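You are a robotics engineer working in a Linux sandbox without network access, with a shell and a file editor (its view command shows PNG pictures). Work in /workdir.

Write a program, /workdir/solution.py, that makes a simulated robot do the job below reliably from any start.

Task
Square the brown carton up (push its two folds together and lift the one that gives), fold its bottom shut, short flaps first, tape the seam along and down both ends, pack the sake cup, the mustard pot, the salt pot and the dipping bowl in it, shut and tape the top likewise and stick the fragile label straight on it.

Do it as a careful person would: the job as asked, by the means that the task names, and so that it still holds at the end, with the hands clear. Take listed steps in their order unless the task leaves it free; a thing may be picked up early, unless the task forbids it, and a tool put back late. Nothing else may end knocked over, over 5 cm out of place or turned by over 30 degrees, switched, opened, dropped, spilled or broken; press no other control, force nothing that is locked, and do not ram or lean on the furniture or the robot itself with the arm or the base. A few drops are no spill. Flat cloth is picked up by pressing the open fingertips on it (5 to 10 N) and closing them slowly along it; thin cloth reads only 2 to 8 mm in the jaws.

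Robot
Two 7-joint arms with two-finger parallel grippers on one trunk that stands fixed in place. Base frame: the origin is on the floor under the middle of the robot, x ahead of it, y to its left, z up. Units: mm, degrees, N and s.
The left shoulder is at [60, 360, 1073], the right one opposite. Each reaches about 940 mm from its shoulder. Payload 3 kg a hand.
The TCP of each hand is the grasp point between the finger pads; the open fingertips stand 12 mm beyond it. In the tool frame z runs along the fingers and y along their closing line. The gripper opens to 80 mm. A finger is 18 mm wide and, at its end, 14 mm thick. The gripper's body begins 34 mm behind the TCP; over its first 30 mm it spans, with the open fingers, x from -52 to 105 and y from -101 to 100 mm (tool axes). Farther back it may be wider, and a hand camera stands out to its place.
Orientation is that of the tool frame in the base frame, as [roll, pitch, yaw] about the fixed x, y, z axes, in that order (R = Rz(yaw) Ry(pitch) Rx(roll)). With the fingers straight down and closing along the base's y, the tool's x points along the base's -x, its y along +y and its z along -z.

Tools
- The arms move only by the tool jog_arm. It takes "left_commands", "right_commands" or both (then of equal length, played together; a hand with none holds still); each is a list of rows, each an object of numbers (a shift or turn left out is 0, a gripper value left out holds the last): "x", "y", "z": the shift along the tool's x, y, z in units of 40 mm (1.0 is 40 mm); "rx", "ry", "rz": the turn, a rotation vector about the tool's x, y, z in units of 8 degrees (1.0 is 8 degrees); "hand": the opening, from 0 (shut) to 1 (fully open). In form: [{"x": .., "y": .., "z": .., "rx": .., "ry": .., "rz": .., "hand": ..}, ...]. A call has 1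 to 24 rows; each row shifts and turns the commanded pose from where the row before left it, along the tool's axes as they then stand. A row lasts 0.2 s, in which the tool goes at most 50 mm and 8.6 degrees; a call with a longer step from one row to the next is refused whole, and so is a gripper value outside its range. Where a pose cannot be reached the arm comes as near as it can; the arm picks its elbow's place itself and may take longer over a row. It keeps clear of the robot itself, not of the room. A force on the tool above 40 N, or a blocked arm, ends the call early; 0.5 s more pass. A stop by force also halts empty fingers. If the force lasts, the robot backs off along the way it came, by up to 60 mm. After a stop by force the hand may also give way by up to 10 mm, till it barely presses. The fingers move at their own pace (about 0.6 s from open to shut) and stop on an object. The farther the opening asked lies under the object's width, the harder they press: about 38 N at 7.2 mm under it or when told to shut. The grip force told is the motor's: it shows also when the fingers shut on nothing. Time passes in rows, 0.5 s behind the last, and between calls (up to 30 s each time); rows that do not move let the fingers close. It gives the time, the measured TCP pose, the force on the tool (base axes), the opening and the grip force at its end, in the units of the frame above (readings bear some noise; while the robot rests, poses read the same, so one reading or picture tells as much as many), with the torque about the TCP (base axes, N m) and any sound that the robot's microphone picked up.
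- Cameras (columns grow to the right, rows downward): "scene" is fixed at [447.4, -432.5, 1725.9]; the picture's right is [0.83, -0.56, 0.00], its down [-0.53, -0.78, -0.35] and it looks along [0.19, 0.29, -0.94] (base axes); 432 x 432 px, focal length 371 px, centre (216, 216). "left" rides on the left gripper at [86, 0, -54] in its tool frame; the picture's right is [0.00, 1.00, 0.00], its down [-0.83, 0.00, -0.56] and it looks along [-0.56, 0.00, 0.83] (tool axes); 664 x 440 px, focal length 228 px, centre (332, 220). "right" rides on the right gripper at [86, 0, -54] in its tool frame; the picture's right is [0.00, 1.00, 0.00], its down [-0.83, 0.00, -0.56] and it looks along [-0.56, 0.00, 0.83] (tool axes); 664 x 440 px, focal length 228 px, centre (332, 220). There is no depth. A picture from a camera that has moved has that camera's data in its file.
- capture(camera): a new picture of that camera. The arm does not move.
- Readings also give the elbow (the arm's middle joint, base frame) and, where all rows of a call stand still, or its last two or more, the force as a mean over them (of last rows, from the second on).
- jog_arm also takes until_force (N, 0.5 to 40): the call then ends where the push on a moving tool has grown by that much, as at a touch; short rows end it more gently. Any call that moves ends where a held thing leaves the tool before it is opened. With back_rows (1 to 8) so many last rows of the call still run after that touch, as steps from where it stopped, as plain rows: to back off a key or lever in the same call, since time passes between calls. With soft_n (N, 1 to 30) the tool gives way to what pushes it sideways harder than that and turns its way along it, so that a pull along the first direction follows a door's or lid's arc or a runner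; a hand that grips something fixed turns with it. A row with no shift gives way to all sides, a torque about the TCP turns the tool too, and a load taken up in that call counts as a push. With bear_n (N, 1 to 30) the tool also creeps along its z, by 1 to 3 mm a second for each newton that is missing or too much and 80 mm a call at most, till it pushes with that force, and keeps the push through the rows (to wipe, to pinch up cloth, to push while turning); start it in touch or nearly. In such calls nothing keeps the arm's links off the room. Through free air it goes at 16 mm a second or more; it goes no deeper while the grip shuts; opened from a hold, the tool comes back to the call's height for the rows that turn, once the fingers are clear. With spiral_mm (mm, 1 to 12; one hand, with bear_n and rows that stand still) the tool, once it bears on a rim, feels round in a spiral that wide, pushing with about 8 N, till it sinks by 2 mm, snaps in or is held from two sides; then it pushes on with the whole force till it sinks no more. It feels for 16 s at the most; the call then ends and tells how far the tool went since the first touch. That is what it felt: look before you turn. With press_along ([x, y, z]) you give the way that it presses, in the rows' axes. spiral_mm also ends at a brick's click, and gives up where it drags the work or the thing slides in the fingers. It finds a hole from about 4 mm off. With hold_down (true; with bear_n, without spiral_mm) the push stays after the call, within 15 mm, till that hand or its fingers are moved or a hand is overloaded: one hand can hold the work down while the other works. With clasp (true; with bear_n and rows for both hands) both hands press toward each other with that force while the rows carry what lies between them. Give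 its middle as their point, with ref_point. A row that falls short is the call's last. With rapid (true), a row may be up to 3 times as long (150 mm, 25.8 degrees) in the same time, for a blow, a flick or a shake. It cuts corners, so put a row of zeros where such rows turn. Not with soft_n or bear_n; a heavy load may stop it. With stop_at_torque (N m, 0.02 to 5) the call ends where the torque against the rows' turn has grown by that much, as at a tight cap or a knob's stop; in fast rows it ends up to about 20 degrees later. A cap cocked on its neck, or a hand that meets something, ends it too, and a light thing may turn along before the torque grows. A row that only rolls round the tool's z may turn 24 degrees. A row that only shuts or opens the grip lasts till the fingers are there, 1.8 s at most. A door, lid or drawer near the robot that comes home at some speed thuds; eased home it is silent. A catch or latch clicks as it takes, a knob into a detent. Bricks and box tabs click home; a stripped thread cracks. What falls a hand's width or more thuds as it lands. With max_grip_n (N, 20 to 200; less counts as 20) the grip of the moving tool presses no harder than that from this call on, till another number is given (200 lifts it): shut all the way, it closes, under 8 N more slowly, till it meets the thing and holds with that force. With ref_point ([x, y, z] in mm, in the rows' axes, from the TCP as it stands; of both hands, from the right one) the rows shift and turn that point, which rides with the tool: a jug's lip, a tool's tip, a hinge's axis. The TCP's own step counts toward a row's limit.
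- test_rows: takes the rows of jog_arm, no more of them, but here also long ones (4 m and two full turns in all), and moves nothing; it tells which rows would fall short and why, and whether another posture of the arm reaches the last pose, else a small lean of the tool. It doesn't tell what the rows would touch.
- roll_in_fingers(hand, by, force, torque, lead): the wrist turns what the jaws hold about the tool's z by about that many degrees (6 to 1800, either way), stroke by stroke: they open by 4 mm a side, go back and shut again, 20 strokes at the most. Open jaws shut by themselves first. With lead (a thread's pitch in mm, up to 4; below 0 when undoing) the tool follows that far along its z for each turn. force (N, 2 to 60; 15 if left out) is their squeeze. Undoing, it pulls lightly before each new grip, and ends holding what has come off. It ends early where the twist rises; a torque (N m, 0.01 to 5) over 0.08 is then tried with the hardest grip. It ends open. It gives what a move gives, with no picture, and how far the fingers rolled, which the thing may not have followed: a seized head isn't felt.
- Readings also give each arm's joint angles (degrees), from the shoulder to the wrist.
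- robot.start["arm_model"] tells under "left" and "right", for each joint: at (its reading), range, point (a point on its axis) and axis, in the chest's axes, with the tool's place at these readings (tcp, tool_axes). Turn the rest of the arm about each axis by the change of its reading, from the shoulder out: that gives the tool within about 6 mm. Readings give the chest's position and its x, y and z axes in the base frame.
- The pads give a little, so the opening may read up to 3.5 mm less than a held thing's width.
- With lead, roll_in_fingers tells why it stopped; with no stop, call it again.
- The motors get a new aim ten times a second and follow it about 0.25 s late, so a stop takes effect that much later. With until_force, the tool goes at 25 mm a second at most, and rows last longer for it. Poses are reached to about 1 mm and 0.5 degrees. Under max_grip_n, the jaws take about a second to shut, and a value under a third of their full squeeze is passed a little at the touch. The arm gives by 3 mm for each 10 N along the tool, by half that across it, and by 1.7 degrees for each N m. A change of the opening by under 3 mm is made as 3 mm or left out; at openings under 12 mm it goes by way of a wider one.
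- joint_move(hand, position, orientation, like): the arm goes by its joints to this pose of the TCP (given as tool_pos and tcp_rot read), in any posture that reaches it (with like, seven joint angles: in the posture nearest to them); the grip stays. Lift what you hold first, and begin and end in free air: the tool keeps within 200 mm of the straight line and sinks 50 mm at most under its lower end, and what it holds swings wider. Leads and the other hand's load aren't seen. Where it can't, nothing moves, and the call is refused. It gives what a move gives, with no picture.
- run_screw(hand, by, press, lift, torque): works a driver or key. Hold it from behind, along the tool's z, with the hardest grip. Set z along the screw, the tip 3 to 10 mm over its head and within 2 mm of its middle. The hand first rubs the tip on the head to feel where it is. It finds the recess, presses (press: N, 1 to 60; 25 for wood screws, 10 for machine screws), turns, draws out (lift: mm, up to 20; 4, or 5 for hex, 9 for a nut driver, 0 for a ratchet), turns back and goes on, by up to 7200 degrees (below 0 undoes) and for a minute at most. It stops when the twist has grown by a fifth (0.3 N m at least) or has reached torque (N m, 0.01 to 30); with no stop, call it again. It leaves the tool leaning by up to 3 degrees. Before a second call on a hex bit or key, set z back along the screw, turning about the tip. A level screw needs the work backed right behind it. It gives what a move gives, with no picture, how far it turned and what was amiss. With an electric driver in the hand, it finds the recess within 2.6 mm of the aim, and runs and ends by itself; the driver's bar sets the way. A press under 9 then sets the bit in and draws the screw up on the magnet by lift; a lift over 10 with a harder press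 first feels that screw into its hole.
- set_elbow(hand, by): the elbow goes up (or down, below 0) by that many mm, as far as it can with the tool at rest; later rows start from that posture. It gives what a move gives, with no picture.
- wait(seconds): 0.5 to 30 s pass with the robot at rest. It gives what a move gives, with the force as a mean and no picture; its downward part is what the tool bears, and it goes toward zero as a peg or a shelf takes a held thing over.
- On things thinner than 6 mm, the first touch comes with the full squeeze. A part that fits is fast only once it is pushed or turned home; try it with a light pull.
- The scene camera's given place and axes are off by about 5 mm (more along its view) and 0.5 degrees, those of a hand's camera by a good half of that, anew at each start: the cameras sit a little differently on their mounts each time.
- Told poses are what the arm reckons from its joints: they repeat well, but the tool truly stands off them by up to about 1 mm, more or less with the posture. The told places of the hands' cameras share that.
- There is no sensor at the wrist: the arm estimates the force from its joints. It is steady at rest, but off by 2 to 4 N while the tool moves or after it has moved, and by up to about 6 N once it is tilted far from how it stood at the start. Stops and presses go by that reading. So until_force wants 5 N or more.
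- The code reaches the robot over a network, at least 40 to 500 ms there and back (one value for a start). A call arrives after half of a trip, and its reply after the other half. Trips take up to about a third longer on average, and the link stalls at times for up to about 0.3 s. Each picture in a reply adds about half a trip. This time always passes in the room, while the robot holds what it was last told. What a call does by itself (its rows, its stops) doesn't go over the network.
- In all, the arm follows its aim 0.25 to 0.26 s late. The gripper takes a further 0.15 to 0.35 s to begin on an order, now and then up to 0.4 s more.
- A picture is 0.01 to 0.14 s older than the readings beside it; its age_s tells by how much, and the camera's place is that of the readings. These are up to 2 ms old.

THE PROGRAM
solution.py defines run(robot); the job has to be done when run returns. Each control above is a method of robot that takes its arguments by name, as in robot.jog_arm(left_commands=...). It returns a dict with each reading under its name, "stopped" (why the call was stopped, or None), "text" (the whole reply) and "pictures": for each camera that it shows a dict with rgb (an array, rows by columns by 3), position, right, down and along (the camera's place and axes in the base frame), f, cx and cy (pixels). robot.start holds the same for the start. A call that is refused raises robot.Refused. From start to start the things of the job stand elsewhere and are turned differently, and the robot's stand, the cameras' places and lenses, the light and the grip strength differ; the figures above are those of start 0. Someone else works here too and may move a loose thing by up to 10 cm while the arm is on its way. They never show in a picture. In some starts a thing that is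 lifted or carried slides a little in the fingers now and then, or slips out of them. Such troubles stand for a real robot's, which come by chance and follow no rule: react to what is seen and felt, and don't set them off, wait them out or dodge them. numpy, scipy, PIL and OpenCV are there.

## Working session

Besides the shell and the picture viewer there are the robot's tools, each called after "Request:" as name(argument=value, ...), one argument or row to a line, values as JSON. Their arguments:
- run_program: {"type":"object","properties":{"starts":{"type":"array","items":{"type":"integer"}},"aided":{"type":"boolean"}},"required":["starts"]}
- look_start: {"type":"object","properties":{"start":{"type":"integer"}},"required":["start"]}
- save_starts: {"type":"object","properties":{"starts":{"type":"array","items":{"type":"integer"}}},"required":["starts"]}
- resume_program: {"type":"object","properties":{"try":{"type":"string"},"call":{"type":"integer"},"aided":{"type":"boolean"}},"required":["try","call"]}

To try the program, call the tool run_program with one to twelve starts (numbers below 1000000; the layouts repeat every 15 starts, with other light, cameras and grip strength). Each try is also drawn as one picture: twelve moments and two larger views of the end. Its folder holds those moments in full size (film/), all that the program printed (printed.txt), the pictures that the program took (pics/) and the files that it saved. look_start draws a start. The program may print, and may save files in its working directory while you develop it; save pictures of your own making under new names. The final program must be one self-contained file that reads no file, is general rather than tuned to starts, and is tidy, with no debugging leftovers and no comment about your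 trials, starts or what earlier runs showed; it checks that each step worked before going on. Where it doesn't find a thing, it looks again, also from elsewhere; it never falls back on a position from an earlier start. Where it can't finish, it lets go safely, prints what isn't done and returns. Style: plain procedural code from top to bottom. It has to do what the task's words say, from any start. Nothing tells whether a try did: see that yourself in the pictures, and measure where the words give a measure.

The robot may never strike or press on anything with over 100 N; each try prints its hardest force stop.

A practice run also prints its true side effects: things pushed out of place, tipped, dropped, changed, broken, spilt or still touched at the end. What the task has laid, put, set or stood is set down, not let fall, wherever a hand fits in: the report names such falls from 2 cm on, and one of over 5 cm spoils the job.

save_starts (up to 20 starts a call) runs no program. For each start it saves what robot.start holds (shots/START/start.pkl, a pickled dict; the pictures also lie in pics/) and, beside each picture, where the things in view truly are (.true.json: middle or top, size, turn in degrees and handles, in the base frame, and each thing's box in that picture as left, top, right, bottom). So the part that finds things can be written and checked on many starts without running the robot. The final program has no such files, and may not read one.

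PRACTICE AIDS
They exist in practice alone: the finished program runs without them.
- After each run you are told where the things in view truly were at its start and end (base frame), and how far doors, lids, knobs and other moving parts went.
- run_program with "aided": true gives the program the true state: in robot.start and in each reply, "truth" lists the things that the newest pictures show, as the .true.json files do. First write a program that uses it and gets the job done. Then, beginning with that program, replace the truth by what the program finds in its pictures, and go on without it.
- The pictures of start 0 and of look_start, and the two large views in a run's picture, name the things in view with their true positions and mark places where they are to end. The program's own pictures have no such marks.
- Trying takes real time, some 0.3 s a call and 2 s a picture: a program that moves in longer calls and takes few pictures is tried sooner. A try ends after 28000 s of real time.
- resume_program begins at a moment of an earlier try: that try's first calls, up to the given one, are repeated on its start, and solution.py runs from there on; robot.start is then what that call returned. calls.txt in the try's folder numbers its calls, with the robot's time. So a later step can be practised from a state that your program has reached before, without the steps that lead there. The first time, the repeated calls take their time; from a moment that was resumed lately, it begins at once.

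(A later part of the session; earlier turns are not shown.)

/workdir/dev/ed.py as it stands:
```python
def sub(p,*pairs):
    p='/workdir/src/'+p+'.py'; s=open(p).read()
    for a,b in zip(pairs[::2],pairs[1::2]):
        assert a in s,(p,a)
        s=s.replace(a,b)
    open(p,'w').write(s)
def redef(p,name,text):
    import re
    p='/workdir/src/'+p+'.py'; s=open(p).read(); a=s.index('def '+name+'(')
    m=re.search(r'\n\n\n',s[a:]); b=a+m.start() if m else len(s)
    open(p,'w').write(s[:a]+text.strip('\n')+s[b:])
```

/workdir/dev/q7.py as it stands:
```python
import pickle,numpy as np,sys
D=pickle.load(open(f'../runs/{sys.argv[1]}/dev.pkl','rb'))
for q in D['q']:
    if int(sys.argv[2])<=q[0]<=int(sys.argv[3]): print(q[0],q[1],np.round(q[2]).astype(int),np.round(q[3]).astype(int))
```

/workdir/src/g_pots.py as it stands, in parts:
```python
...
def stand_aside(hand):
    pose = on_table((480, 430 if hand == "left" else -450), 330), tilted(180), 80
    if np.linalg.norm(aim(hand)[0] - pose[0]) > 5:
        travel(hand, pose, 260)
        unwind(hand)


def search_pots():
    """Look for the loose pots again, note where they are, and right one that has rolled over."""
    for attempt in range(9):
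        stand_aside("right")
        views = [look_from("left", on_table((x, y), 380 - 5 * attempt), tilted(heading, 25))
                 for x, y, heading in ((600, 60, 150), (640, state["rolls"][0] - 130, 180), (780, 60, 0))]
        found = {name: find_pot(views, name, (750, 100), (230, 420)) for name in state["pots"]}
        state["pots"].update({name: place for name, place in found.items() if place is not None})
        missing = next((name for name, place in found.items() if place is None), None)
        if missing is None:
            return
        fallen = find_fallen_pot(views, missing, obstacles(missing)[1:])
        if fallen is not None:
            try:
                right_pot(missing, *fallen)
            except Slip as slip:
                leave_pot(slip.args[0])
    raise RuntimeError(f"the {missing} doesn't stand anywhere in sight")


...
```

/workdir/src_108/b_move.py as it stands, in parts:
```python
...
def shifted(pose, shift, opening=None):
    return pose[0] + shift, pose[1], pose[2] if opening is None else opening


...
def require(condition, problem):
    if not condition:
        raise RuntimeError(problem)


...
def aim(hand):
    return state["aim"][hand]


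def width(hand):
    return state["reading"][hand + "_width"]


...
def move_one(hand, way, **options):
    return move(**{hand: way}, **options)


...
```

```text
truly, parts that move: brown carton back bottom flap turns from 90 (shut) to 0 (open) degrees: 0 at the start, -2.1 to 90.3 on the way, 90 at the end; brown carton back wall turns from 90 (shut) to 0 (open) degrees: 178 at the start, 45.5 to 178 on the way, 92.4 at the end; brown carton front bottom flap turns from 90 (shut) to 0 (open) degrees: 0 at the start, -0.1 to 90.3 on the way, 90 at the end; brown carton left bottom flap turns from 90 (shut) to 0 (open) degrees: 0 at the start, 0 to 146.2 on the way, 89.7 at the end; brown carton left wall turns from 90 (shut) to 0 (open) degrees: 2 at the start, 2 to 134.5 on the way, 87.6 at the end; brown carton back top flap turns from 90 (shut) to 0 (open) degrees: 0 at the start, -88 to 90.3 on the way, 90.2 at the end; brown carton front top flap turns from 90 (shut) to 0 (open) degrees: 0 at the start, -88.6 to 90.5 on the way, 90.1 at the end; brown carton left top flap turns from 90 (shut) to 0 (open) degrees: 0 at the start, -59.4 to 127.1 on the way, 89.9 at the end
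OK to return_gun 424

start 154: the program ran to its end; ended at 1303 s after 503 calls; force stops 1, the hardest at 40 N; side effects: none; picture: runs/108_start154/film.png
truly, at the start (base frame, mm): brown carton middle [740.0, 25.0, 742.0], turned -90.0 degrees; sake cup middle [583.0, 235.0, 760.0], turned -5.0 degrees; brown carton inside top [695.0, 25.0, 818.0], turned -90.0 degrees; mustard pot middle [771.0, 281.0, 761.0], turned 44.0 degrees; salt pot middle [793.0, 163.0, 759.0], turned -165.0 degrees; dipping bowl middle [798.0, 399.0, 757.0], turned 105.0 degrees; fragile label middle [860.0, 280.0, 815.0], turned -90.0 degrees; brown carton back bottom flap middle [651.0, -125.0, 751.0], turned to 0.0 degrees (shut 90.0, open 0.0); brown carton left bottom flap middle [655.0, 55.0, 748.0], turned to 0.0 degrees (shut 90.0, open 0.0); brown carton back wall middle [740.0, -125.0, 751.0], turned to 178.0 degrees (shut 90.0, open 0.0); brown carton front bottom flap middle [651.0, 25.0, 742.0], turned to 0.0 degrees (shut 90.0, open 0.0); label feeder middle [886.0, 280.0, 777.0], turned -90.0 degrees; brown carton left wall middle [740.0, 55.0, 748.0], turned to 2.0 degrees (shut 90.0, open 0.0)
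truly, at the end (base frame, mm): brown carton middle [649.0, -250.0, 792.0], turned 159.0 degrees; fragile label middle [679.0, -141.0, 845.0], turned -112.0 degrees; red tape gun middle [775.0, -392.0, 769.0], turned 10.0 degrees; brown carton front top flap middle [663.0, -215.0, 843.0], turned to 90.2 degrees (shut 90.0, open 0.0); brown carton left top flap middle [737.0, -204.0, 839.0], turned to 89.9 degrees (shut 90.0, open 0.0); brown carton left wall middle [773.0, -216.0, 792.0], turned to 87.5 degrees (shut 90.0, open 0.0); brown carton right top flap middle [610.0, -151.0, 839.0], turned to 89.9 degrees (shut 90.0, open 0.0); brown carton back top flap middle [685.0, -141.0, 843.0], turned to 90.3 degrees (shut 90.0, open 0.0); brown carton right wall middle [574.0, -139.0, 792.0], turned to 87.5 degrees (shut 90.0, open 0.0); brown carton back wall middle [699.0, -105.0, 792.0], turned to 92.5 degrees (shut 90.0, open 0.0)
truly, parts that move: brown carton back bottom flap turns from 90 (shut) to 0 (open) degrees: 0 at the start, -2.2 to 90.3 on the way, 90 at the end; brown carton left bottom flap turns from 90 (shut) to 0 (open) degrees: 0 at the start, 0 to 145.5 on the way, 89.7 at the end; brown carton back wall turns from 90 (shut) to 0 (open) degrees: 178 at the start, 45.8 to 178 on the way, 92.5 at the end; brown carton front bottom flap turns from 90 (shut) to 0 (open) degrees: 0 at the start, -0.3 to 90.4 on the way, 90 at the end; brown carton left wall turns from 90 (shut) to 0 (open) degrees: 2 at the start, 2 to 134.2 on the way, 87.5 at the end; brown carton left top flap turns from 90 (shut) to 0 (open) degrees: 0 at the start, -59.1 to 127.6 on the way, 89.9 at the end; brown carton front top flap turns from 90 (shut) to 0 (open) degrees: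 0 at the start, -88 to 90.5 on the way, 90.2 at the end; brown carton back top flap turns from 90 (shut) to 0 (open) degrees: 0 at the start, -88.3 to 90.3 on the way, 90.3 at the end
OK to return_gun 503

start 155: the program ran to its end; ended at 1119 s after 433 calls; force stops 0; side effects: none; picture: runs/108_start155/film.png
truly, at the start (base frame, mm): brown carton middle [692.0, -90.0, 742.0], turned -97.0 degrees; sake cup middle [624.0, 100.0, 760.0], turned -112.0 degrees; brown carton inside top [648.0, -84.0, 818.0], turned -97.0 degrees; mustard pot middle [709.0, 166.0, 761.0], turned 99.0 degrees; salt pot middle [779.0, 75.0, 759.0], turned -42.0 degrees; dipping bowl middle [614.0, 308.0, 757.0], turned 28.0 degrees; fragile label middle [894.0, 219.0, 815.0], turned -106.0 degrees; brown carton back bottom flap middle [586.0, -228.0, 751.0], turned to 0.0 degrees (shut 90.0, open 0.0); brown carton back wall middle [674.0, -239.0, 751.0], turned to 178.0 degrees (shut 90.0, open 0.0); brown carton back top flap middle [763.0, -249.0, 751.0], turned to 0.0 degrees (shut 90.0, open 0.0); brown carton front bottom flap middle [604.0, -79.0, 742.0], turned to 0.0 degrees (shut 90.0, open 0.0); brown carton left bottom flap middle [611.0, -50.0, 748.0], turned to 0.0 degrees (shut 90.0, open 0.0); brown carton left wall middle [696.0, -60.0, 748.0], turned to 2.0 degrees (shut 90.0, open 0.0); red tape gun middle [771.0, -445.0, 769.0], turned 19.0 degrees; brown carton front top flap middle [780.0, -100.0, 742.0], turned to 0.0 degrees (shut 90.0, open 0.0); brown carton left top flap middle [780.0, -70.0, 748.0], turned to 0.0 degrees (shut 90.0, open 0.0)
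truly, at the end (base frame, mm): brown carton middle [654.0, -249.0, 792.0], turned 160.0 degrees; fragile label middle [686.0, -140.0, 845.0], turned -110.0 degrees; red tape gun middle [770.0, -443.0, 769.0], turned 19.0 degrees; brown carton front top flap middle [667.0, -213.0, 843.0], turned to 90.1 degrees (shut 90.0, open 0.0); brown carton right top flap middle [614.0, -151.0, 839.0], turned to 89.9 degrees (shut 90.0, open 0.0); brown carton left top flap middle [741.0, -201.0, 839.0], turned to 89.9 degrees (shut 90.0, open 0.0); brown carton back top flap middle [688.0, -139.0, 843.0], turned to 90.2 degrees (shut 90.0, open 0.0); brown carton left wall middle [778.0, -213.0, 792.0], turned to 87.5 degrees (shut 90.0, open 0.0); brown carton right wall middle [577.0, -139.0, 792.0], turned to 87.5 degrees (shut 90.0, open 0.0); brown carton back wall middle [701.0, -103.0, 792.0], turned to 92.5 degrees (shut 90.0, open 0.0)
truly, parts that move: brown carton back bottom flap turns from 90 (shut) to 0 (open) degrees: 0 at the start, -2.1 to 90.3 on the way, 90 at the end; brown carton back wall turns from 90 (shut) to 0 (open) degrees: 178 at the start, 45.4 to 178 on the way, 92.5 at the end; brown carton back top flap turns from 90 (shut) to 0 (open) degrees: 0 at the start, -87.5 to 90.3 on the way, 90.2 at the end; brown carton front bottom flap turns from 90 (shut) to 0 (open) degrees: 0 at the start, -0.1 to 90.3 on the way, 90 at the end; brown carton left bottom flap turns from 90 (shut) to 0 (open) degrees: 0 at the start, 0 to 145.6 on the way, 89.7 at the end; brown carton left wall turns from 90 (shut) to 0 (open) degrees: 2 at the start, 2 to 134.6 on the way, 87.5 at the end; brown carton front top flap turns from 90 (shut) to 0 (open) degrees: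 0 at the start, -88.5 to 90.5 on the way, 90.1 at the end; brown carton left top flap turns from 90 (shut) to 0 (open) degrees: 0 at the start, -59.6 to 125.1 on the way, 89.9 at the end
OK to return_gun 433

start 156: the program ran to its end; ended at 1249 s after 491 calls; force stops 0; side effects: none; picture: runs/108_start156/film.png
truly, at the start (base frame, mm): brown carton middle [712.0, -159.0, 742.0], turned -99.0 degrees; sake cup middle [798.0, 165.0, 760.0], turned 172.0 degrees; brown carton inside top [668.0, -152.0, 818.0], turned -99.0 degrees; mustard pot middle [887.0, -34.0, 761.0], turned -3.0 degrees; salt pot middle [788.0, 3.0, 759.0], turned 97.0 degrees; dipping bowl middle [788.0, 239.0, 757.0], turned 85.0 degrees; fragile label middle [897.0, 153.0, 815.0], turned -107.0 degrees; brown carton back bottom flap middle [600.0, -293.0, 751.0], turned to 0.0 degrees (shut 90.0, open 0.0); label feeder middle [922.0, 145.0, 777.0], turned -107.0 degrees; brown carton front bottom flap middle [624.0, -145.0, 742.0], turned to 0.0 degrees (shut 90.0, open 0.0); brown carton back wall middle [687.0, -307.0, 751.0], turned to 178.0 degrees (shut 90.0, open 0.0); brown carton left bottom flap middle [633.0, -116.0, 748.0], turned to 0.0 degrees (shut 90.0, open 0.0); brown carton left wall middle [716.0, -130.0, 748.0], turned to 2.0 degrees (shut 90.0, open 0.0); brown carton back top flap middle [775.0, -322.0, 751.0], turned to 0.0 degrees (shut 90.0, open 0.0)
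truly, at the end (base frame, mm): brown carton middle [654.0, -249.0, 792.0], turned 160.0 degrees; fragile label middle [685.0, -141.0, 845.0], turned -110.0 degrees; red tape gun middle [793.0, -496.0, 769.0], turned -2.0 degrees; brown carton right top flap middle [613.0, -151.0, 839.0], turned to 89.9 degrees (shut 90.0, open 0.0); brown carton back top flap middle [688.0, -139.0, 843.0], turned to 90.2 degrees (shut 90.0, open 0.0); brown carton right wall middle [577.0, -139.0, 792.0], turned to 87.6 degrees (shut 90.0, open 0.0); brown carton front top flap middle [667.0, -214.0, 843.0], turned to 90.2 degrees (shut 90.0, open 0.0); brown carton back wall middle [701.0, -103.0, 792.0], turned to 92.4 degrees (shut 90.0, open 0.0); brown carton left top flap middle [741.0, -201.0, 839.0], turned to 89.9 degrees (shut 90.0, open 0.0); brown carton left wall middle [778.0, -213.0, 792.0], turned to 87.6 degrees (shut 90.0, open 0.0)
truly, parts that move: brown carton back bottom flap turns from 90 (shut) to 0 (open) degrees: 0 at the start, -2.2 to 90.3 on the way, 90 at the end; brown carton front bottom flap turns from 90 (shut) to 0 (open) degrees: 0 at the start, -0.5 to 90.3 on the way, 90 at the end; brown carton back wall turns from 90 (shut) to 0 (open) degrees: 178 at the start, 45.2 to 178 on the way, 92.4 at the end; brown carton left bottom flap turns from 90 (shut) to 0 (open) degrees: 0 at the start, 0 to 146.6 on the way, 89.7 at the end; brown carton left wall turns from 90 (shut) to 0 (open) degrees: 2 at the start, 2 to 134.8 on the way, 87.6 at the end; brown carton back top flap turns from 90 (shut) to 0 (open) degrees: 0 at the start, -88.6 to 90.3 on the way, 90.2 at the end; brown carton front top flap turns from 90 (shut) to 0 (open) degrees: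 0 at the start, -89.1 to 90.5 on the way, 90.2 at the end; brown carton left top flap turns from 90 (shut) to 0 (open) degrees: 0 at the start, -59.3 to 125.7 on the way, 89.9 at the end
OK to return_gun 491

start 157: the program ran to its end; ended at 1163 s after 448 calls; force stops 0; side effects: none; picture: runs/108_start157/film.png
truly, at the start (base frame, mm): brown carton middle [704.0, -294.0, 742.0], turned -67.0 degrees; sake cup middle [678.0, -4.0, 760.0], turned 106.0 degrees; brown carton inside top [663.0, -311.0, 818.0], turned -67.0 degrees; mustard pot middle [596.0, 170.0, 761.0], turned -150.0 degrees; salt pot middle [910.0, -175.0, 759.0], turned -180.0 degrees; dipping bowl middle [777.0, 128.0, 757.0], turned -15.0 degrees; fragile label middle [865.0, 55.0, 815.0], turned -95.0 degrees; brown carton left bottom flap middle [614.0, -299.0, 748.0], turned to 0.0 degrees (shut 90.0, open 0.0); brown carton front bottom flap middle [622.0, -329.0, 742.0], turned to 0.0 degrees (shut 90.0, open 0.0); label feeder middle [891.0, 53.0, 777.0], turned -95.0 degrees; brown carton left wall middle [692.0, -267.0, 748.0], turned to 2.0 degrees (shut 90.0, open 0.0); brown carton back bottom flap middle [680.0, -467.0, 751.0], turned to 0.0 degrees (shut 90.0, open 0.0); brown carton back wall middle [762.0, -433.0, 751.0], turned to 178.0 degrees (shut 90.0, open 0.0); brown carton left top flap middle [771.0, -234.0, 748.0], turned to 0.0 degrees (shut 90.0, open 0.0)
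truly, at the end (base frame, mm): brown carton middle [652.0, -250.0, 792.0], turned 160.0 degrees; fragile label middle [682.0, -142.0, 845.0], turned -111.0 degrees; red tape gun middle [737.0, -656.0, 769.0], turned 8.0 degrees; brown carton right top flap middle [611.0, -152.0, 839.0], turned to 89.9 degrees (shut 90.0, open 0.0); brown carton back top flap middle [686.0, -140.0, 843.0], turned to 90.2 degrees (shut 90.0, open 0.0); brown carton right wall middle [575.0, -140.0, 792.0], turned to 87.5 degrees (shut 90.0, open 0.0); brown carton front top flap middle [665.0, -214.0, 843.0], turned to 90.1 degrees (shut 90.0, open 0.0); brown carton back wall middle [699.0, -104.0, 792.0], turned to 92.5 degrees (shut 90.0, open 0.0); brown carton left top flap middle [739.0, -202.0, 839.0], turned to 89.9 degrees (shut 90.0, open 0.0); brown carton left wall middle [776.0, -214.0, 792.0], turned to 87.5 degrees (shut 90.0, open 0.0); label feeder middle [891.0, 53.0, 777.0], turned -95.0 degrees
truly, parts that move: brown carton left bottom flap turns from 90 (shut) to 0 (open) degrees: 0 at the start, 0 to 146 on the way, 89.7 at the end; brown carton front bottom flap turns from 90 (shut) to 0 (open) degrees: 0 at the start, -0.5 to 90.3 on the way, 90 at the end; brown carton left wall turns from 90 (shut) to 0 (open) degrees: 2 at the start, 2 to 134.6 on the way, 87.5 at the end; brown carton back bottom flap turns from 90 (shut) to 0 (open) degrees: 0 at the start, -2.1 to 90.3 on the way, 90 at the end; brown carton back wall turns from 90 (shut) to 0 (open) degrees: 178 at the start, 45.4 to 178 on the way, 92.5 at the end; brown carton left top flap turns from 90 (shut) to 0 (open) degrees: 0 at the start, -60.1 to 124.4 on the way, 89.9 at the end; brown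 carton front top flap turns from 90 (shut) to 0 (open) degrees: 0 at the start, -88 to 90.5 on the way, 90.1 at the end; brown carton back top flap turns from 90 (shut) to 0 (open) degrees: 0 at the start, -87.7 to 90.3 on the way, 90.2 at the end
OK to return_gun 448

start 158: the program ran to its end; ended at 1150 s after 427 calls; force stops 0; side effects: none; picture: runs/108_start158/film.png
truly, at the start (base frame, mm): brown carton middle [757.0, -215.0, 742.0], turned -77.0 degrees; sake cup middle [710.0, -36.0, 760.0], turned -23.0 degrees; brown carton inside top [714.0, -225.0, 818.0], turned -77.0 degrees; mustard pot middle [730.0, 153.0, 761.0], turned 20.0 degrees; salt pot middle [636.0, 178.0, 759.0], turned -172.0 degrees; dipping bowl middle [596.0, 74.0, 757.0], turned -175.0 degrees; fragile label middle [909.0, 89.0, 815.0], turned -81.0 degrees; brown carton back bottom flap middle [703.0, -381.0, 751.0], turned to 0.0 degrees (shut 90.0, open 0.0); brown carton front bottom flap middle [670.0, -235.0, 742.0], turned to 0.0 degrees (shut 90.0, open 0.0); brown carton left bottom flap middle [668.0, -204.0, 748.0], turned to 0.0 degrees (shut 90.0, open 0.0); brown carton right bottom flap middle [713.0, -409.0, 744.0], turned to -0.0 degrees (shut 90.0, open 0.0); brown carton back wall middle [790.0, -362.0, 751.0], turned to 178.0 degrees (shut 90.0, open 0.0); brown carton left wall middle [751.0, -186.0, 748.0], turned to 2.0 degrees (shut 90.0, open 0.0); brown carton right wall middle [796.0, -391.0, 744.0], turned to 2.0 degrees (shut 90.0, open 0.0); red tape gun middle [782.0, -591.0, 769.0], turned 34.0 degrees
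truly, at the end (base frame, mm): brown carton middle [651.0, -247.0, 792.0], turned 159.0 degrees; fragile label middle [689.0, -141.0, 845.0], turned -111.0 degrees; red tape gun middle [781.0, -590.0, 769.0], turned 35.0 degrees; brown carton right top flap middle [612.0, -149.0, 839.0], turned to 89.9 degrees (shut 90.0, open 0.0); brown carton back top flap middle [686.0, -137.0, 843.0], turned to 90.2 degrees (shut 90.0, open 0.0); brown carton right wall middle [576.0, -137.0, 792.0], turned to 87.6 degrees (shut 90.0, open 0.0); brown carton front top flap middle [665.0, -212.0, 843.0], turned to 90.1 degrees (shut 90.0, open 0.0); brown carton back wall middle [700.0, -102.0, 792.0], turned to 92.4 degrees (shut 90.0, open 0.0); brown carton left top flap middle [739.0, -200.0, 839.0], turned to 89.9 degrees (shut 90.0, open 0.0); brown carton left wall middle [775.0, -212.0, 792.0], turned to 87.6 degrees (shut 90.0, open 0.0)
truly, parts that move: brown carton back bottom flap turns from 90 (shut) to 0 (open) degrees: 0 at the start, -2.1 to 90.3 on the way, 90 at the end; brown carton front bottom flap turns from 90 (shut) to 0 (open) degrees: 0 at the start, -0.1 to 90.3 on the way, 90 at the end; brown carton left bottom flap turns from 90 (shut) to 0 (open) degrees: 0 at the start, 0 to 147.6 on the way, 89.7 at the end; brown carton right bottom flap turns from 90 (shut) to 0 (open) degrees: -0 at the start, -0 to 144.8 on the way, 89.7 at the end; brown carton back wall turns from 90 (shut) to 0 (open) degrees: 178 at the start, 45.2 to 178 on the way, 92.4 at the end; brown carton left wall turns from 90 (shut) to 0 (open) degrees: 2 at the start, 2 to 134.8 on the way, 87.6 at the end; brown carton right wall turns from 90 (shut) to 0 (open) degrees: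 2 at the start, 2 to 134.8 on the way, 87.6 at the end; brown carton back top flap turns from 90 (shut) to 0 (open) degrees: 0 at the start, -88.4 to 90.3 on the way, 90.2 at the end
OK to return_gun 427
```

```bash
cd /workdir/dev; W=230 ./lg 108_start148 98 134 | tail -42; echo; W=230 ./lg 108_start150 417 430 | tail -16; python3 q7.py 108_start150 418 428 | cut -c1-55; grep -n "its limit" ../runs/108_start154/log.txt | cut -c1-260
```

```text
24 square_up:10 L[-1,-1,2]w50 R[-1,0,0]w50
25 square_up:11 L[2,24,1]w50 R[-2,-20,1]w50 C[731,-79,742]/-93/0
OFF left [ 3.6 13. -0.8]
OFF right [ -0.5 -12.4 0.4]
26 square_up:13 L[0,1,-2]w50 R[-2,-2,-2]w50 C[729,-102,815]/-93/45 lw=90
27 square_up:14 L[-2,2,0]w50 R[1,-2,1]w50 C[639,-187,815]/-40/45 lw=91
28 square_up:14 L[0,0,-1]w50 R[1,-2,-1]w50 C[620,-220,815]/-25/44 lw=90
29 square_up:16 L[-1,0,0]w50 R[3,-1,-2]w50 C[651,-234,837]/-25/66 lw=135
30 square_up:17 L[-1,0,0]w50 R[2,-1,-2]w50
31 square_up:21 L[-2,1,2]w50 R[-1,0,0]w50 C[634,-227,828]/-25/56 lw=112
32 square_up:21 L[1,1,1]w50 R[0,0,0]w50 C[628,-224,816]/-25/45 lw=102
33 square_up:21 L[0,1,2]w50 R[1,-1,0]w50 C[630,-225,801]/-25/34
34 square_up:21 L[-1,-1,0]w50 R[0,0,-1]w50 C[636,-228,785]/-25/24 lw=101
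35 square_up:21 L[-1,0,1]w50 R[1,0,-1]w50 C[658,-238,765]/-25/13 lw=104
36 square_up:21 L[-1,0,0]w50 R[1,0,0]w50 C[686,-251,751]/-25/5 lw=108
37 square_up:23 L[0,0,0]w50 R[-1,1,-1]w50 C[687,-251,742]/-25/0 lw=93
38 square_up:24 L[0,0,0]w50 R[0,0,0]w50 lw=92
== stand_up 38
39 look_from_stations:2 L[-1,-1,1]w80 R[0,2,-1]w80
43 stand_up:17 R[-5,5,-1]w60
44 stand_up:18 R[-4,4,0]w60
45 stand_up:19 R[-4,4,2]w3
46 stand_up:21 R[-1,0,-2]w3 C[606,-210,870]/-82/77 lw=87
47 stand_up:21 R[0,1,0]w3 C[598,-176,872]/-90/88 bb=-2
48 stand_up:22 R[1,1,0]w3 TOUCH9 C[596,-174,867]/-90/90
49 stand_up:24 R[0,1,0]w40 C[596,-173,866]/-90/90
50 stand_up:25 R[0,0,-1]w40
== close_bottom 50
51 look_from_stations:2 L[-1,0,0]w80 R[-1,2,0]w80
find_box [] -> (([ 672.9, -178.4, -90. ]), (0.6282186882841786)) true [ 673. -177.5 -90. ]
54 fold_short_flaps:13 L[0,0,0]w80 R[-1,2,0]w80
55 fold_short_flaps:14 L[0,3,4]w80 R[0,-2,6]w80 C[597,-175,866]/-91/90 lb=34 lw=88 rb=33
OFF left [-0.2 0.1 2.8]
OFF right [ 0.6 -1.7 3.3]
56 fold_short_flaps:17 L[0,-6,2]w80 R[-1,8,2]w80 C[596,-175,866]/-91/90 lb=144 rb=145
OFF left [-1.3 -3.6 0.5]
OFF right [-0.4 3.1 0.6]
57 fold_short_flaps:18 L[0,-6,1]w80 R[-1,8,1]w80 lb=145 rb=146
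58 fold_short_flaps:19 L[0,-1,0]w80 R[-1,1,-1]w80 C[596,-176,866]/-91/90 lb=88 rb=89
59 look_from_stations:2 L[1,0,0]w80 R[0,1,0]w80
find_box [] -> (([ 673.5, -179. , -90.4]), (0.598931980442852)) true [ 673. -179. -91.]
63 turn_box:16 R[0,0,0]w80

418 look_from:1 L[1,0,0]w80
find_label [] -> [832.2 96.5 2. ]
420 peel_label:8 L[1,0,0]w36
421 unwind:6 L[1,-1,0]w36 R[0,-2,0]w80
422 peel_label:10 L[0,-2,2]w36
423 peel_label:12 L[2,-1,2]w36
424 peel_label:13 L[1,-2,3]w0 stopped in row 1 (left hand): the force on the tool passed its limit at 40 N ; the commanded labe[835,96,827]/-88
425 peel_label:13 R[0,0,0]w80
run:1850 stick_label:1688 peel_label:1655 shut:240 move_one:224 move:1824 move:211 require:130
428 run:14 cap scene croc[1170,100,814]/-90
418 look_from [ 18  58  12  41 -10  91  -4] [ 11 -22 -2
420 peel_label [  5  37  23  82 -15  64 -58] [ 11 -22 -
421 unwind [ 22  34   1  82   0  63 -66] [ 11 -22 -22 1
422 peel_label [ 62  62 -52 103 -35 -15  -3] [ 11 -22 -
423 peel_label [ 54  62 -46  95 -38 -12  -6] [ 11 -22 -
424 peel_label [ 54  62 -47  95 -37 -12  -6] [ 11 -22 -
425 peel_label [ 54  62 -47  95 -37 -12  -6] [ 11 -22 -
43:28 grip_pot:3 L[-1,0,1]w69 stopped in row 9 (left hand): the force on the tool passed its limit at 40 N (the readings are from after the stop); the commanded lw=2
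```

```bash
cd /workdir/dev && sed -n '/== tape_bottom/,$p' ../runs/108_start148/log.txt | sed -E 's/\(the readings are from after the stop\)//' | cut -c1-210 | tail -64 | grep -v "^OFF" ; sed -n '38,50p' ../runs/108_start154/log.txt | cut -c1-200; grep -n "peel_label:13" ../runs/108_start150/log.txt | cut -c1-420
```

```text
88 grip_handle:2 R[-1,1,0]w56  C[642,-254,866]/-20/90 lw=87
89 grip_handle:2 R[0,2,2]w22  C[642,-254,866]/-20/90 lw=87 gun[822,-464,769]/0
90 grip_handle:2 R[-2,1,3]w22  C[642,-254,866]/-20/90 lw=87 gun[821,-464,769]/0
91 handle_pixels:1 cap right C[642,-254,866]/-20/90 lw=87
92 take_gun:16 R[-1,1,-7]w22  C[642,-254,866]/-20/90 lw=87 gun[821,-463,804]/0
93 carry_gun:12 R[-4,5,-7]w22  C[642,-254,866]/-20/90 lw=87 gun[799,-420,919]/-44t81
94 carry_gun:12 R[-5,4,-6]w22  C[642,-254,866]/-20/90 lw=87 gun[850,-245,1020]/-25t90
95 handle_pixels:1 cap right C[642,-254,866]/-20/90 lw=87
96 begin_strip:3 R[-4,4,-5]w22  C[642,-254,866]/-20/90 lw=87 gun[835,-240,1020]/-24t90
97 feel_wall:5 R[-3,4,-4]w22  C[642,-254,866]/-20/90 lw=87 gun[831,-238,1019]/-24t90
98 feel_wall:5 R[-3,4,-5]w22  C[642,-254,866]/-20/90 lw=87 gun[830,-238,1020]/-24t90
99 feel_wall:5 R[-3,5,-5]w22  C[642,-254,866]/-20/90 lw=87 gun[828,-237,1020]/-24t90
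100 feel_wall:5 R[-3,6,-5]w22  C[642,-254,866]/-20/90 lw=87 gun[826,-237,1021]/-24t90
101 feel_wall:5 R[-4,5,-4]w22  C[642,-254,866]/-20/90 lw=87 gun[824,-236,1020]/-24t90
102 feel_wall:5 R[-4,5,-5]w22  C[642,-254,866]/-20/90 lw=87 gun[822,-235,1020]/-24t90
103 feel_wall:5 R[-3,5,-5]w22  C[642,-254,866]/-20/90 lw=87 gun[820,-235,1021]/-24t90
104 feel_wall:5 R[0,4,-4]w22  C[642,-254,866]/-20/90 lw=87
105 feel_wall:5 R[1,4,-5]w22 heard: rip C[642,-254,866]/-20/90 lw=87 gun[818,-235,1021]/-23t90
   feel_wall [] -> 114
106 begin_strip:10 R[-2,4,-5]w22 heard: rip C[642,-254,866]/-20/90 lw=87 gun[817,-234,1067]/-24t90
107 begin_strip:12 R[-2,4,3]w22 heard: rip C[642,-254,866]/-20/90 lw=87 gun[766,-216,1080]/-21t90
   OFF right [0.3 0.6 3.3]
108 begin_strip:16 R[-3,4,5]w22  C[642,-254,866]/-20/90 lw=87 gun[767,-216,1080]/-21t90
   OFF right [0.3 0.6 4.3]
109 begin_strip:16 R[-3,4,7]w22  C[642,-254,866]/-20/90 lw=87 gun[766,-216,1080]/-21t90
   OFF right [0.2 0.5 5.3]
110 begin_strip:17 R[-2,4,6]w22 heard: rip, rip, rip C[642,-254,866]/-20/90 lw=87 gun[684,-185,1080]/-21t90
   OFF right [0.5 1.5 5.1]
   begin_strip [] -> (np.int64(108), 184.5)
111 hold_beside_seam:2 L[1,-1,-2]w20  C[642,-254,866]/-20/90 lw=87
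112 hold_beside_seam:3 L[1,-2,-2]w70  C[642,-254,866]/-20/90 lw=87
113 hold_beside_seam:4 L[-3,1,11]w70  C[642,-254,866]/-20/90 lw=87
   OFF left [ 0.4 -0.1  5.5]
114 end_strip:3 R[-3,5,1]w22 heard: rip, rip, rip C[642,-255,866]/-20/90 lw=87 gun[487,-114,1050]/-20t90
   OFF right [0.  2.2 1.8]
115 end_strip:5 L[-4,2,17]w70 R[-6,6,-4]w22  C[642,-255,866]/-20/90 lw=87 gun[435,-96,994]/-20t90
   OFF left [ 0.4 -0.6  9.4]
116 feel_wall:5 R[-6,6,-4]w22  C[642,-255,866]/-20/90 lw=87 gun[436,-95,993]/-20t90
   OFF right [-0.3  2.8 -0.3]
117 feel_wall:5 R[-6,6,-5]w22  C[642,-255,866]/-20/90 lw=87 gun[436,-96,994]/-20t90
118 feel_wall:5 R[-6,6,-5]w22  C[642,-255,866]/-20/90 lw=87 gun[438,-97,993]/-20t90
119 feel_wall:5 R[-6,6,-6]w22  C[642,-255,866]/-20/90 lw=87 gun[439,-97,994]/-20t90
120 feel_wall:5 R[-6,6,-6]w22  C[642,-255,866]/-20/90 lw=87
   OFF right [-1.4  2.5 -0. ]
121 feel_wall:5 R[-7,6,-6]w22  C[642,-255,866]/-20/90 lw=87 gun[441,-98,993]/-20t90
   OFF right [-0.8  2.4 -0.2]
122 feel_wall:5 R[-9,7,-6]w22  C[642,-255,866]/-20/90 lw=87 gun[441,-98,994]/-20t90
   OFF right [-1.7  2.3  0.3]
123 feel_wall:5 R[-11,7,-5]w22 heard: rip C[643,-256,866]/-20/90 lw=87 gun[442,-99,993]/-20t90
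   OFF right [-1.8  2.2 -0.8]
   feel_wall [] -> -115.60000000000001
124 end_strip:8 R[-10,8,-5]w22 heard: rip, rip C[644,-256,866]/-20/90 lw=87 gun[443,-99,953]/-20t90
   OFF right [-3.   2.5 -0.9]
125 end_strip:9 R[-10,6,-6]w22 heard: snap C[644,-255,866]/-20/90 lw=87 gun[511,-124,1012]/-21t90
   OFF right [-2.2  2.1 -0.4]
126 end_strip:10 R[-6,6,-6]w22  C[644,-255,866]/-20/90 lw=87 gun[519,-127,1110]/-22t89
127 lay_strip:10 R[-5,6,-5]w22  C[644,-255,866]/-20/90 lw=87 gun[618,-321,1106]/-25t90
   OFF right [-1.3  2.1  0.2]
128 carry_gun:12 R[-4,3,7]w44 stopped in row 22 (right hand): the force on the tool passed its limit at 40 N ; the command SLID red tape gun [ -5.6 -35.9  30.8] stop C[645,-255,866]/-19/90 lw=87 gun[784,-417,88
129 carry_gun:12 L[5,-4,16]w69  C[645,-255,866]/-19/90 lw=87 gun[786,-417,885]/170t90
run:1850 tape_bottom:1719 tape_seam:1522 lay_strip:1512 lay_gun:1379 carry_gun:1375 move:1824 move:211 require:130
130 run:14 cap left lw=87
131 run:14 cap right C[645,-255,866]/-19/90 lw=87
132 run:14 cap scene C[645,-255,866]/-19/90 lw=87
24 leave_pot:1 L[2,0,2]w71  C[740,25,742]/-90/0 lw=2
25 leave_pot:2 L[2,0,-3]w71  C[740,25,742]/-90/0 lw=2
26 hover:3 L[1,0,1]w80  C[740,25,742]/-90/0 lw=2 croc[1170,300,814]/-90
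27 pick_pot:4 cap left lw=2
   find_pot ['dipping bowl'] -> [795.5 395.    0. ]
28 grip_pot:3 L[-1,0,1]w69 stopped in row 9 (left hand): the force on the tool passed its limit at 40 N (the readings are from after the stop); the commanded lw=2
29 grip_pot:4 L[-1,-3,8]w0  lw=2 bowl[801,403,757]
   OFF left [ 0.8 -1.1  3.5]
30 leave_pot:1 L[1,-1,0]w70  lw=2
   OFF left [ 0.3 -1.   3.3]
31 leave_pot:2 L[0,1,-1]w70  lw=2
32 look_from:1 L[1,-1,-1]w80  lw=2
33 look_from:2 cap left lw=2
577:424 peel_label:13 L[1,-2,3]w0 stopped in row 1 (left hand): the force on the tool passed its limit at 40 N (the readings are from after the stop); the commanded C[651,-249,792]/160/90 bt=90 lt=90 lw=88 rt=90 labe[835,96,827]/-88
578:425 peel_label:13 R[0,0,0]w80  C[651,-249,792]/160/90 bt=90 lt=90 lw=88 rt=90
```

View /workdir/runs/108_start148/film.png

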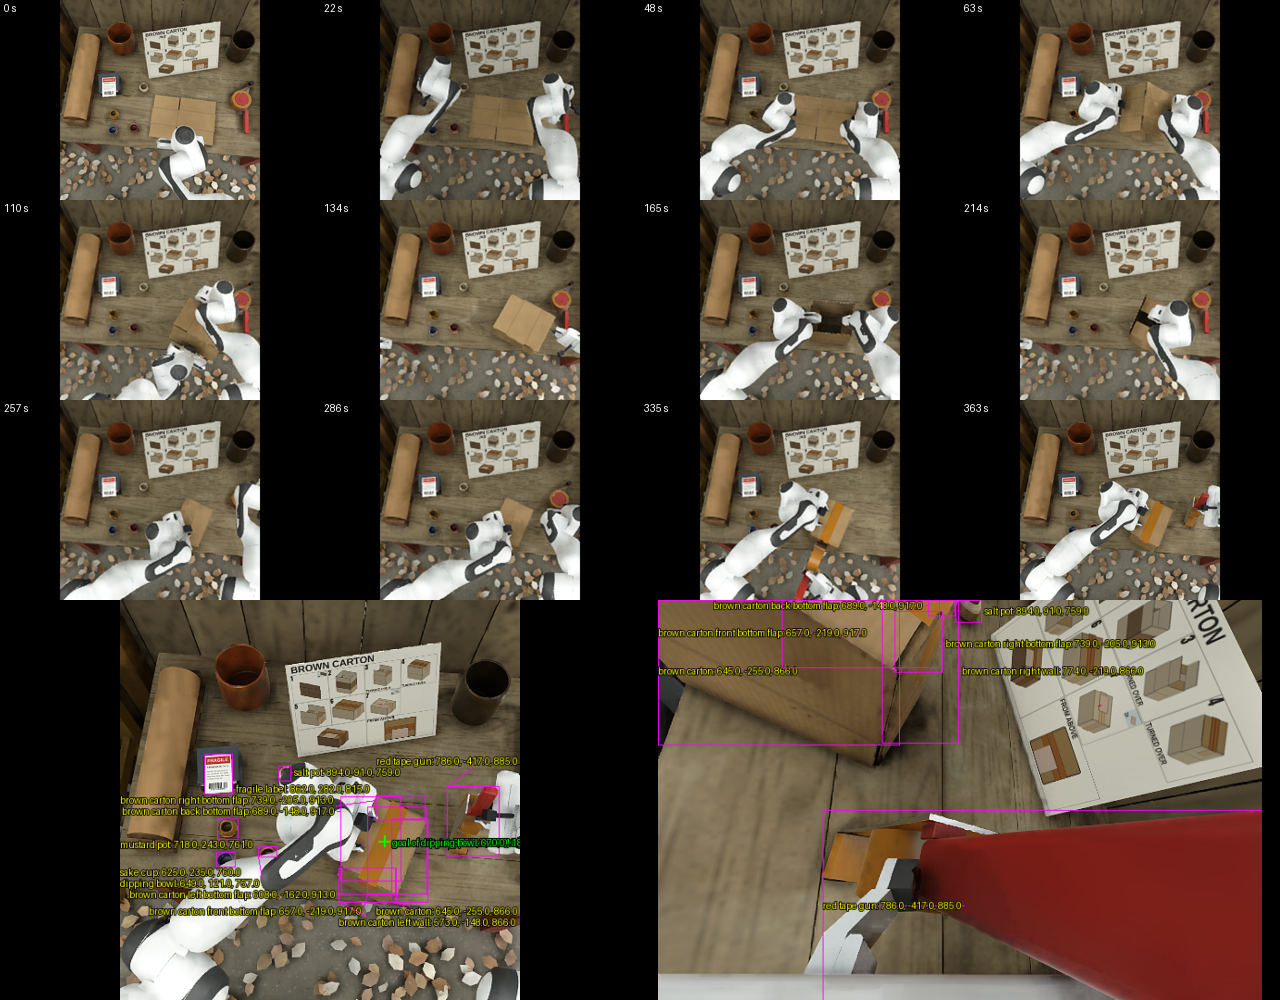

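```bash
cd /workdir/runs && grep -h "left the tool" 0[89]*/log.txt 10*/log.txt | grep -E "gun|strip|feel_wall" | sed -E 's/^[0-9]+ ([a-z_]+):[0-9]+ .*R\[[^]]*\]w([0-9]+).*/\1 \2/' | sort | uniq -c; echo; grep -H -E "its limit|blocked" 0[89]*/log.txt 10*/log.txt | grep -v "^.*run:" | sed -E 's/^([^/]*)\/log.txt:[0-9]+ ([a-z_]+:[0-9]+) .*/\2 \1/' | sort | cut -c1-60 | awk '{a[$1]=a[$1]" "$2} END{for(k in a) print k, a[k]}'; grep -h "peel_label:1[23] L" 103*/log.txt 108*/log.txt | grep -E "w[01] " | awk '{print $3}' | tr '\n' ' '; sed -n 1,60p ../dev/harness.py | grep -n "except\|def " 
```

```text
      6 carry_gun 0
      6 lay_strip 0
      2 right_gun 0
      4 take_gun 0

turn_over:16  085_start52
peel_label:13  108_start150
grip_pot:3  108_start154
carry_gun:12  108_start148
grip_handle:2  096_start132
drag:9  080_start43
L[5,1,7]w0 L[1,1,2]w0 L[4,0,7]w0 L[0,1,2]w0 L[2,-1,8]w1 L[0,2,0]w0 L[7,2,7]w1 L[5,3,-2]w0 L[6,1,6]w0 L[2,-1,0]w0 L[-19,2,14]w0 L[2,-2,-3]w0 L[8,-2,5]w1 L[2,0,-3]w0 L[0,2,11]w1 L[-2,1,-1]w0 L[3,3,8]w0 L[1,2,0]w0 L[6,3,6]w0 L[0,2,0]w0 L[3,-1,10]w1 L[2,-1,1]w0 L[4,0,7]w0 L[0,-1,0]w0 L[3,1,11]w1 L[-2,0,7]w1 L[1,-2,3]w0 L[4,-3,6]w0 L[4,1,7]w1 L[10,2,5]w0 L[4,-2,4]w0 L[4,-1,6]w0 L[6,2,8]w1 6:def _truth():
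18:def _true_box():
22:def say(*a): D['log'].append(' '.join(str(x) for x in a)); open('log.txt','a').write(D['log'][-1]+'\n')
24:def call(name,**kw):
48:def move(left=None,right=None,**k):
54:def _wrap(name):
56:    def w(*a,**k):
```

```bash
cd /workdir/src && sed -i -E 's/\bSlip\b/Mishap/g; s/as slip:/as mishap:/; s/slip\.args/mishap.args/g' *.py && cd ../dev && grep -ln "Slip" *.py harness.py | sort -u; python3 - <<'E'
from ed import sub
sub('b_move','''    """What the named hand held has left its fingers."""''','''    """The named hand has lost what it held, or has met a force that it didn't expect."""''',
'''        if stop and "left the tool" in stop:
            raise Mishap(next(hand for hand in piece if hand + " hand" in stop))
        if stop:
            require("until_force" in options and ("as was asked" in stop or "its limit" in stop), stop)
            return True
''','''        if stop and "until_force" in options and ("as was asked" in stop or "its limit" in stop):
            return True
        if stop:
            raise Mishap(max(piece, key=lambda hand: hand + " hand" in stop), stop)
''',
'''    move_one(hand, shifted(aim(hand), 0, 0), mm=1, max_grip_n=newtons)
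''','''    with suppress(Mishap):   # a thing that lines up with the pads can jolt the hand
        move_one(hand, shifted(aim(hand), 0, 0), mm=1, max_grip_n=newtons)
''')
sub('i_tape','''    except Mishap:
        stand_aside("left")
''','''    except Mishap:
        require(not 19 < width("right") < 29, "the tape gun is blocked")
        stand_aside("left")
''')
E
grep -n "Mishap" ../src/*.py | cut -c1-140; sed -n 24,75p harness.py | cut -c1-170
```

```text
dr.py
e2.py
e22.py
e3.py
e31.py
e4.py
tip.py
x_tip.py
x_tip2.py
../src/b_move.py:66:class Mishap(RuntimeError):
../src/b_move.py:165:            raise Mishap(max(piece, key=lambda hand: hand + " hand" in stop), stop)
../src/b_move.py:193:    with suppress(Mishap):   # a thing that lines up with the pads can jolt the hand
../src/g_pots.py:166:            except Mishap as mishap:
../src/g_pots.py:372:        except Mishap as mishap:
../src/h_box.py:120:            with suppress(Mishap):
../src/h_box.py:153:            with suppress(Mishap):
../src/i_tape.py:103:            with suppress(Mishap):
../src/i_tape.py:149:            except Mishap:
../src/i_tape.py:260:    except Mishap:
../src/j_pack.py:40:        except Mishap as mishap:
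../src/k_label.py:68:        except Mishap:
def call(name,**kw):
    r=_call(name,**kw); D['n']+=1
    tr=[t for t in r.get('truth',[]) or [] if isinstance(t,dict)]
    for t in tr: D['T'][t['name']]=t
    D['seen2']=set(D.get('seen',()))|{t['name'] for t in tr}; D['seen']={t['name'] for t in tr}
    f=sys._getframe(1)
    while f.f_code.co_name in ('move','<dictcomp>','move_one','move_both','travel','go','look','<listcomp>','shut','let_go'): f=f.f_back
    s=f"{D['n']} {f.f_code.co_name}:{f.f_lineno-f.f_code.co_firstlineno}"
    if name=='capture': s+=' cap '+kw['camera']
    else:
        for h in HANDS:
            if h+'_commands' in kw or name!='jog_arm': s+=f" {h[0].upper()}{np.round(force(h)).astype(int).tolist()}w{width(h):.0f}".replace(', ',',')
        s+=' '+' '.join(l[:130] for l in r['text'].split('\n') if not (l.startswith(('time_s','left_','right_','chest','stops so')) or 'joints allow' in l or 'picture' in
        D.setdefault('q',[]).append((D['n'],f.f_code.co_name,*[state['reading'][h+'_joint angles'] for h in HANDS],*[width(h) for h in HANDS]))
    for h in HANDS:
        p,R,_=measured(h); rel=None
        if state['reading'][h+'_grasp_force']>8:
            for t in tr:
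                if 'carton' not in t['name'] and 'feeder' not in t['name'] and 'centre' in t and np.linalg.norm(t['centre']-p)<(25 if t['name'] in POTS else 70):
                    rel=R.T@(t['centre']-p); old=D.get('rel'+h)
                    if old is not None and np.linalg.norm(rel-old)>2.2: s+=f" SLID {t['name']} {rel-old} stop"
        if rel is not None or state['reading'][h+'_grasp_force']<8: D['rel'+h]=rel
    say(s+_truth()); return r
_move=move
def move(left=None,right=None,**k):
    r=_move(left,right,**k)
    for h,w in zip(HANDS,(left,right)):
        e=measured(h)[0]-aim(h)[0]
        if w is not None and np.linalg.norm(e)>2.5: say(f"   OFF {h} {e}")
    return r
def _wrap(name):
    g=globals()[name]
    def w(*a,**k):
        r=g(*a,**k); s=f"   {name} {[x for x in a if isinstance(x,str)]} -> {r}"
        if name=='find_box' and 'brown carton' in D['T']: s+=f" true {_true_box()}"
        say(s.replace('array','').replace('np.float64','').replace('np.float32','')); return r
    globals()[name]=w
_fit=fit
def fit(*a,**k):
    r=_fit(*a,**k); D.setdefault('fits',[]).append((D['n'],sys._getframe(1).f_code.co_name,sys._getframe(1).f_lineno,sys._getframe(2).f_code.co_name,float(r[1]))); return
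np.set_printoptions(precision=1,suppress=True,linewidth=200)
for _n in WATCH: _wrap(_n)
def run(robot):
    import time; say('t0',time.time())
    state.update(robot=robot,reading=robot.start,heard='',mount={}); state['taken at']={}; state['shifted']=[]
    state['aim']={h:measured(h) for h in HANDS}
    if SAVED: d=min((pickle.loads(base64.b64decode(x)) for x in SAVED),key=lambda d:sum(np.linalg.norm(d.get('now',d['aim'])[h][0]-measured(h)[0])*(1 if h=='right' or 'no
    names=[s.__name__ for s in STEPS]
    try:
        for n in (ONLY or names[names.index(FIRST or names[0]):names.index(LAST or names[-1])+1]):
            pickle.dump(dict({k:v for k,v in state.items() if k not in('robot','reading')},n=D['n'],now={h:measured(h) for h in HANDS}),open(f'at_{n}.pkl','wb'))
            say('==',n,D['n']); globals()[n]()
```

```bash
cd /workdir/dev && ./build from=108_start148:tape_bottom last=tape_bottom
```

```text
resume 108_start148 call 77
built 1857
```

Request:
resume_program(
  try="108_start148",
  call=77,
  aided=true,
)

```text
start 148: the program ran to its end; ended at 394 s after 65 calls; force stops 0; side effects: none; picture: runs/109_start148/film.png
truly, at the start (base frame, mm): brown carton middle [731.0, -73.0, 742.0], turned -93.0 degrees; sake cup middle [625.0, 235.0, 760.0], turned 134.0 degrees; brown carton inside top [686.0, -71.0, 818.0], turned -93.0 degrees; mustard pot middle [718.0, 243.0, 761.0], turned -49.0 degrees; salt pot middle [894.0, 91.0, 759.0], turned -24.0 degrees; dipping bowl middle [649.0, 121.0, 757.0], turned 172.0 degrees; fragile label middle [862.0, 282.0, 815.0], turned -81.0 degrees; brown carton back bottom flap middle [634.0, -218.0, 751.0], turned to 0.0 degrees (shut 90.0, open 0.0); brown carton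 front bottom flap middle [642.0, -68.0, 742.0], turned to 0.0 degrees (shut 90.0, open 0.0); brown carton left bottom flap middle [648.0, -39.0, 748.0], turned to 0.0 degrees (shut 90.0, open 0.0); brown carton back wall middle [723.0, -223.0, 751.0], turned to 178.0 degrees (shut 90.0, open 0.0); brown carton left wall middle [733.0, -43.0, 748.0], turned to 2.0 degrees (shut 90.0, open 0.0); brown carton back top flap middle [811.0, -228.0, 751.0], turned to 0.0 degrees (shut 90.0, open 0.0); brown carton left top flap middle [817.0, -48.0, 748.0], turned to 0.0 degrees (shut 90.0, open 0.0); brown carton front top flap middle [820.0, -78.0, 742.0], turned to 0.0 degrees (shut 90.0, open 0.0)
truly, at the end (base frame, mm): brown carton middle [645.0, -251.0, 866.0], turned -19.0 degrees; sake cup middle [625.0, 235.0, 760.0], turned 134.0 degrees; brown carton inside top [671.0, -178.0, 911.0], turned -19.0 degrees; mustard pot middle [718.0, 243.0, 761.0], turned -49.0 degrees; salt pot middle [894.0, 91.0, 759.0], turned -24.0 degrees; dipping bowl middle [649.0, 121.0, 757.0], turned 172.0 degrees; fragile label middle [862.0, 282.0, 815.0], turned -81.0 degrees; brown carton left bottom flap middle [609.0, -158.0, 913.0], turned to 90.0 degrees (shut 90.0, open 0.0); brown carton front bottom flap middle [658.0, -215.0, 917.0], turned to 90.2 degrees (shut 90.0, open 0.0); brown carton back bottom flap middle [690.0, -144.0, 917.0], turned to 90.3 degrees (shut 90.0, open 0.0); brown carton left wall middle [573.0, -144.0, 866.0], turned to 87.4 degrees (shut 90.0, open 0.0); brown carton back wall middle [703.0, -108.0, 866.0], turned to 92.6 degrees (shut 90.0, open 0.0); brown carton right bottom flap middle [739.0, -201.0, 913.0], turned to 90.0 degrees (shut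 90.0, open 0.0); brown carton right wall middle [775.0, -215.0, 866.0], turned to 87.4 degrees (shut 90.0, open 0.0); brown carton front top flap middle [645.0, -251.0, 778.0], turned to 0.0 degrees (shut 90.0, open 0.0); brown carton left top flap middle [573.0, -144.0, 782.0], turned to 0.0 degrees (shut 90.0, open 0.0)
truly, parts that move: brown carton back bottom flap turns from 90 (shut) to 0 (open) degrees: 0 at the start, -2.2 to 90.3 on the way, 90.3 at the end; brown carton front bottom flap turns from 90 (shut) to 0 (open) degrees: 0 at the start, -0.1 to 90.3 on the way, 90.2 at the end; brown carton left bottom flap turns from 90 (shut) to 0 (open) degrees: 0 at the start, 0 to 145.2 on the way, 90 at the end; brown carton back wall turns from 90 (shut) to 0 (open) degrees: 178 at the start, 45.3 to 178 on the way, 92.6 at the end; brown carton left wall turns from 90 (shut) to 0 (open) degrees: 2 at the start, 2 to 134.7 on the way, 87.4 at the end; brown carton back top flap turns from 90 (shut) to 0 (open) degrees: 0 at the start, -0.1 to 1.9 on the way, 1.9 at the end; brown carton left top flap turns from 90 (shut) to 0 (open) degrees: 0 at the start, 0 to 0 on the way, 0 at the end; brown carton front top flap turns from 90 (shut) to 0 (open) degrees: 0 at the start, -0.6 to 1 on the way, 0 at the end
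OK to tape_bottom 142
```

```bash
cd /workdir/dev && grep -v "^   OFF\|feel_wall" ../runs/109_start148/log.txt | sed -n '/lay_strip:10/,$p' | sed -E 's/\(the readings are from after the stop\)//; s/ C\[[^ ]* lw=[0-9]+//' | cut -c1-170 | head -40; ./build from=108_start150:stick_label
```

```text
126 lay_strip:10 R[-4,6,-5]w22  gun[615,-322,1104]/-23t90
127 carry_gun:12 R[-4,5,6]w22  SLID red tape gun [-13.2   0.6  16.1] stop gun[829,-452,875]/-27t61
128 carry_gun:12 R[-2,3,-2]w22  gun[840,-466,796]/1t11
129 lay_gun:2 R[-3,2,-2]w22 stopped in row 21 (right hand): the force on the tool changed by as much as was asked; the commanded pose now lies on the row's li SLID red ta
130 lay_gun:2 L[-1,-2,16]w70 
131 lay_gun:3 R[-2,2,0]w56 
132 lay_gun:4 R[-1,1,-1]w56 
133 lay_strip:12 L[0,-2,-1]w70  C[645,-251,866]/-19/90 bt=2 lw=87
134 look_from_stations:2 L[0,2,-1]w80 R[-1,1,1]w80 
135 look_from_stations:8 cap left
136 look_from_stations:8 cap right
   find_box [] -> (([ 673.2, -180.2,  -19.5]), (0.671218756269472)) true [ 674.  -179.5  -19. ]
137 look_from:1 L[1,0,2]w80  C[645,-251,866]/-19/90 bt=2 lw=87
138 look_from:2 cap left C[645,-251,866]/-19/90 bt=2 lw=87
139 taped:5 L[0,0,0]w80 
140 look_from:1 R[0,1,0]w80  C[645,-251,866]/-19/90 bt=2 lw=87
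141 look_from:2 cap right C[645,-251,866]/-19/90 bt=2 lw=87
142 taped:5 R[0,2,0]w80 
   taped [] -> True
resume 108_start150 call 416
built 1857
```

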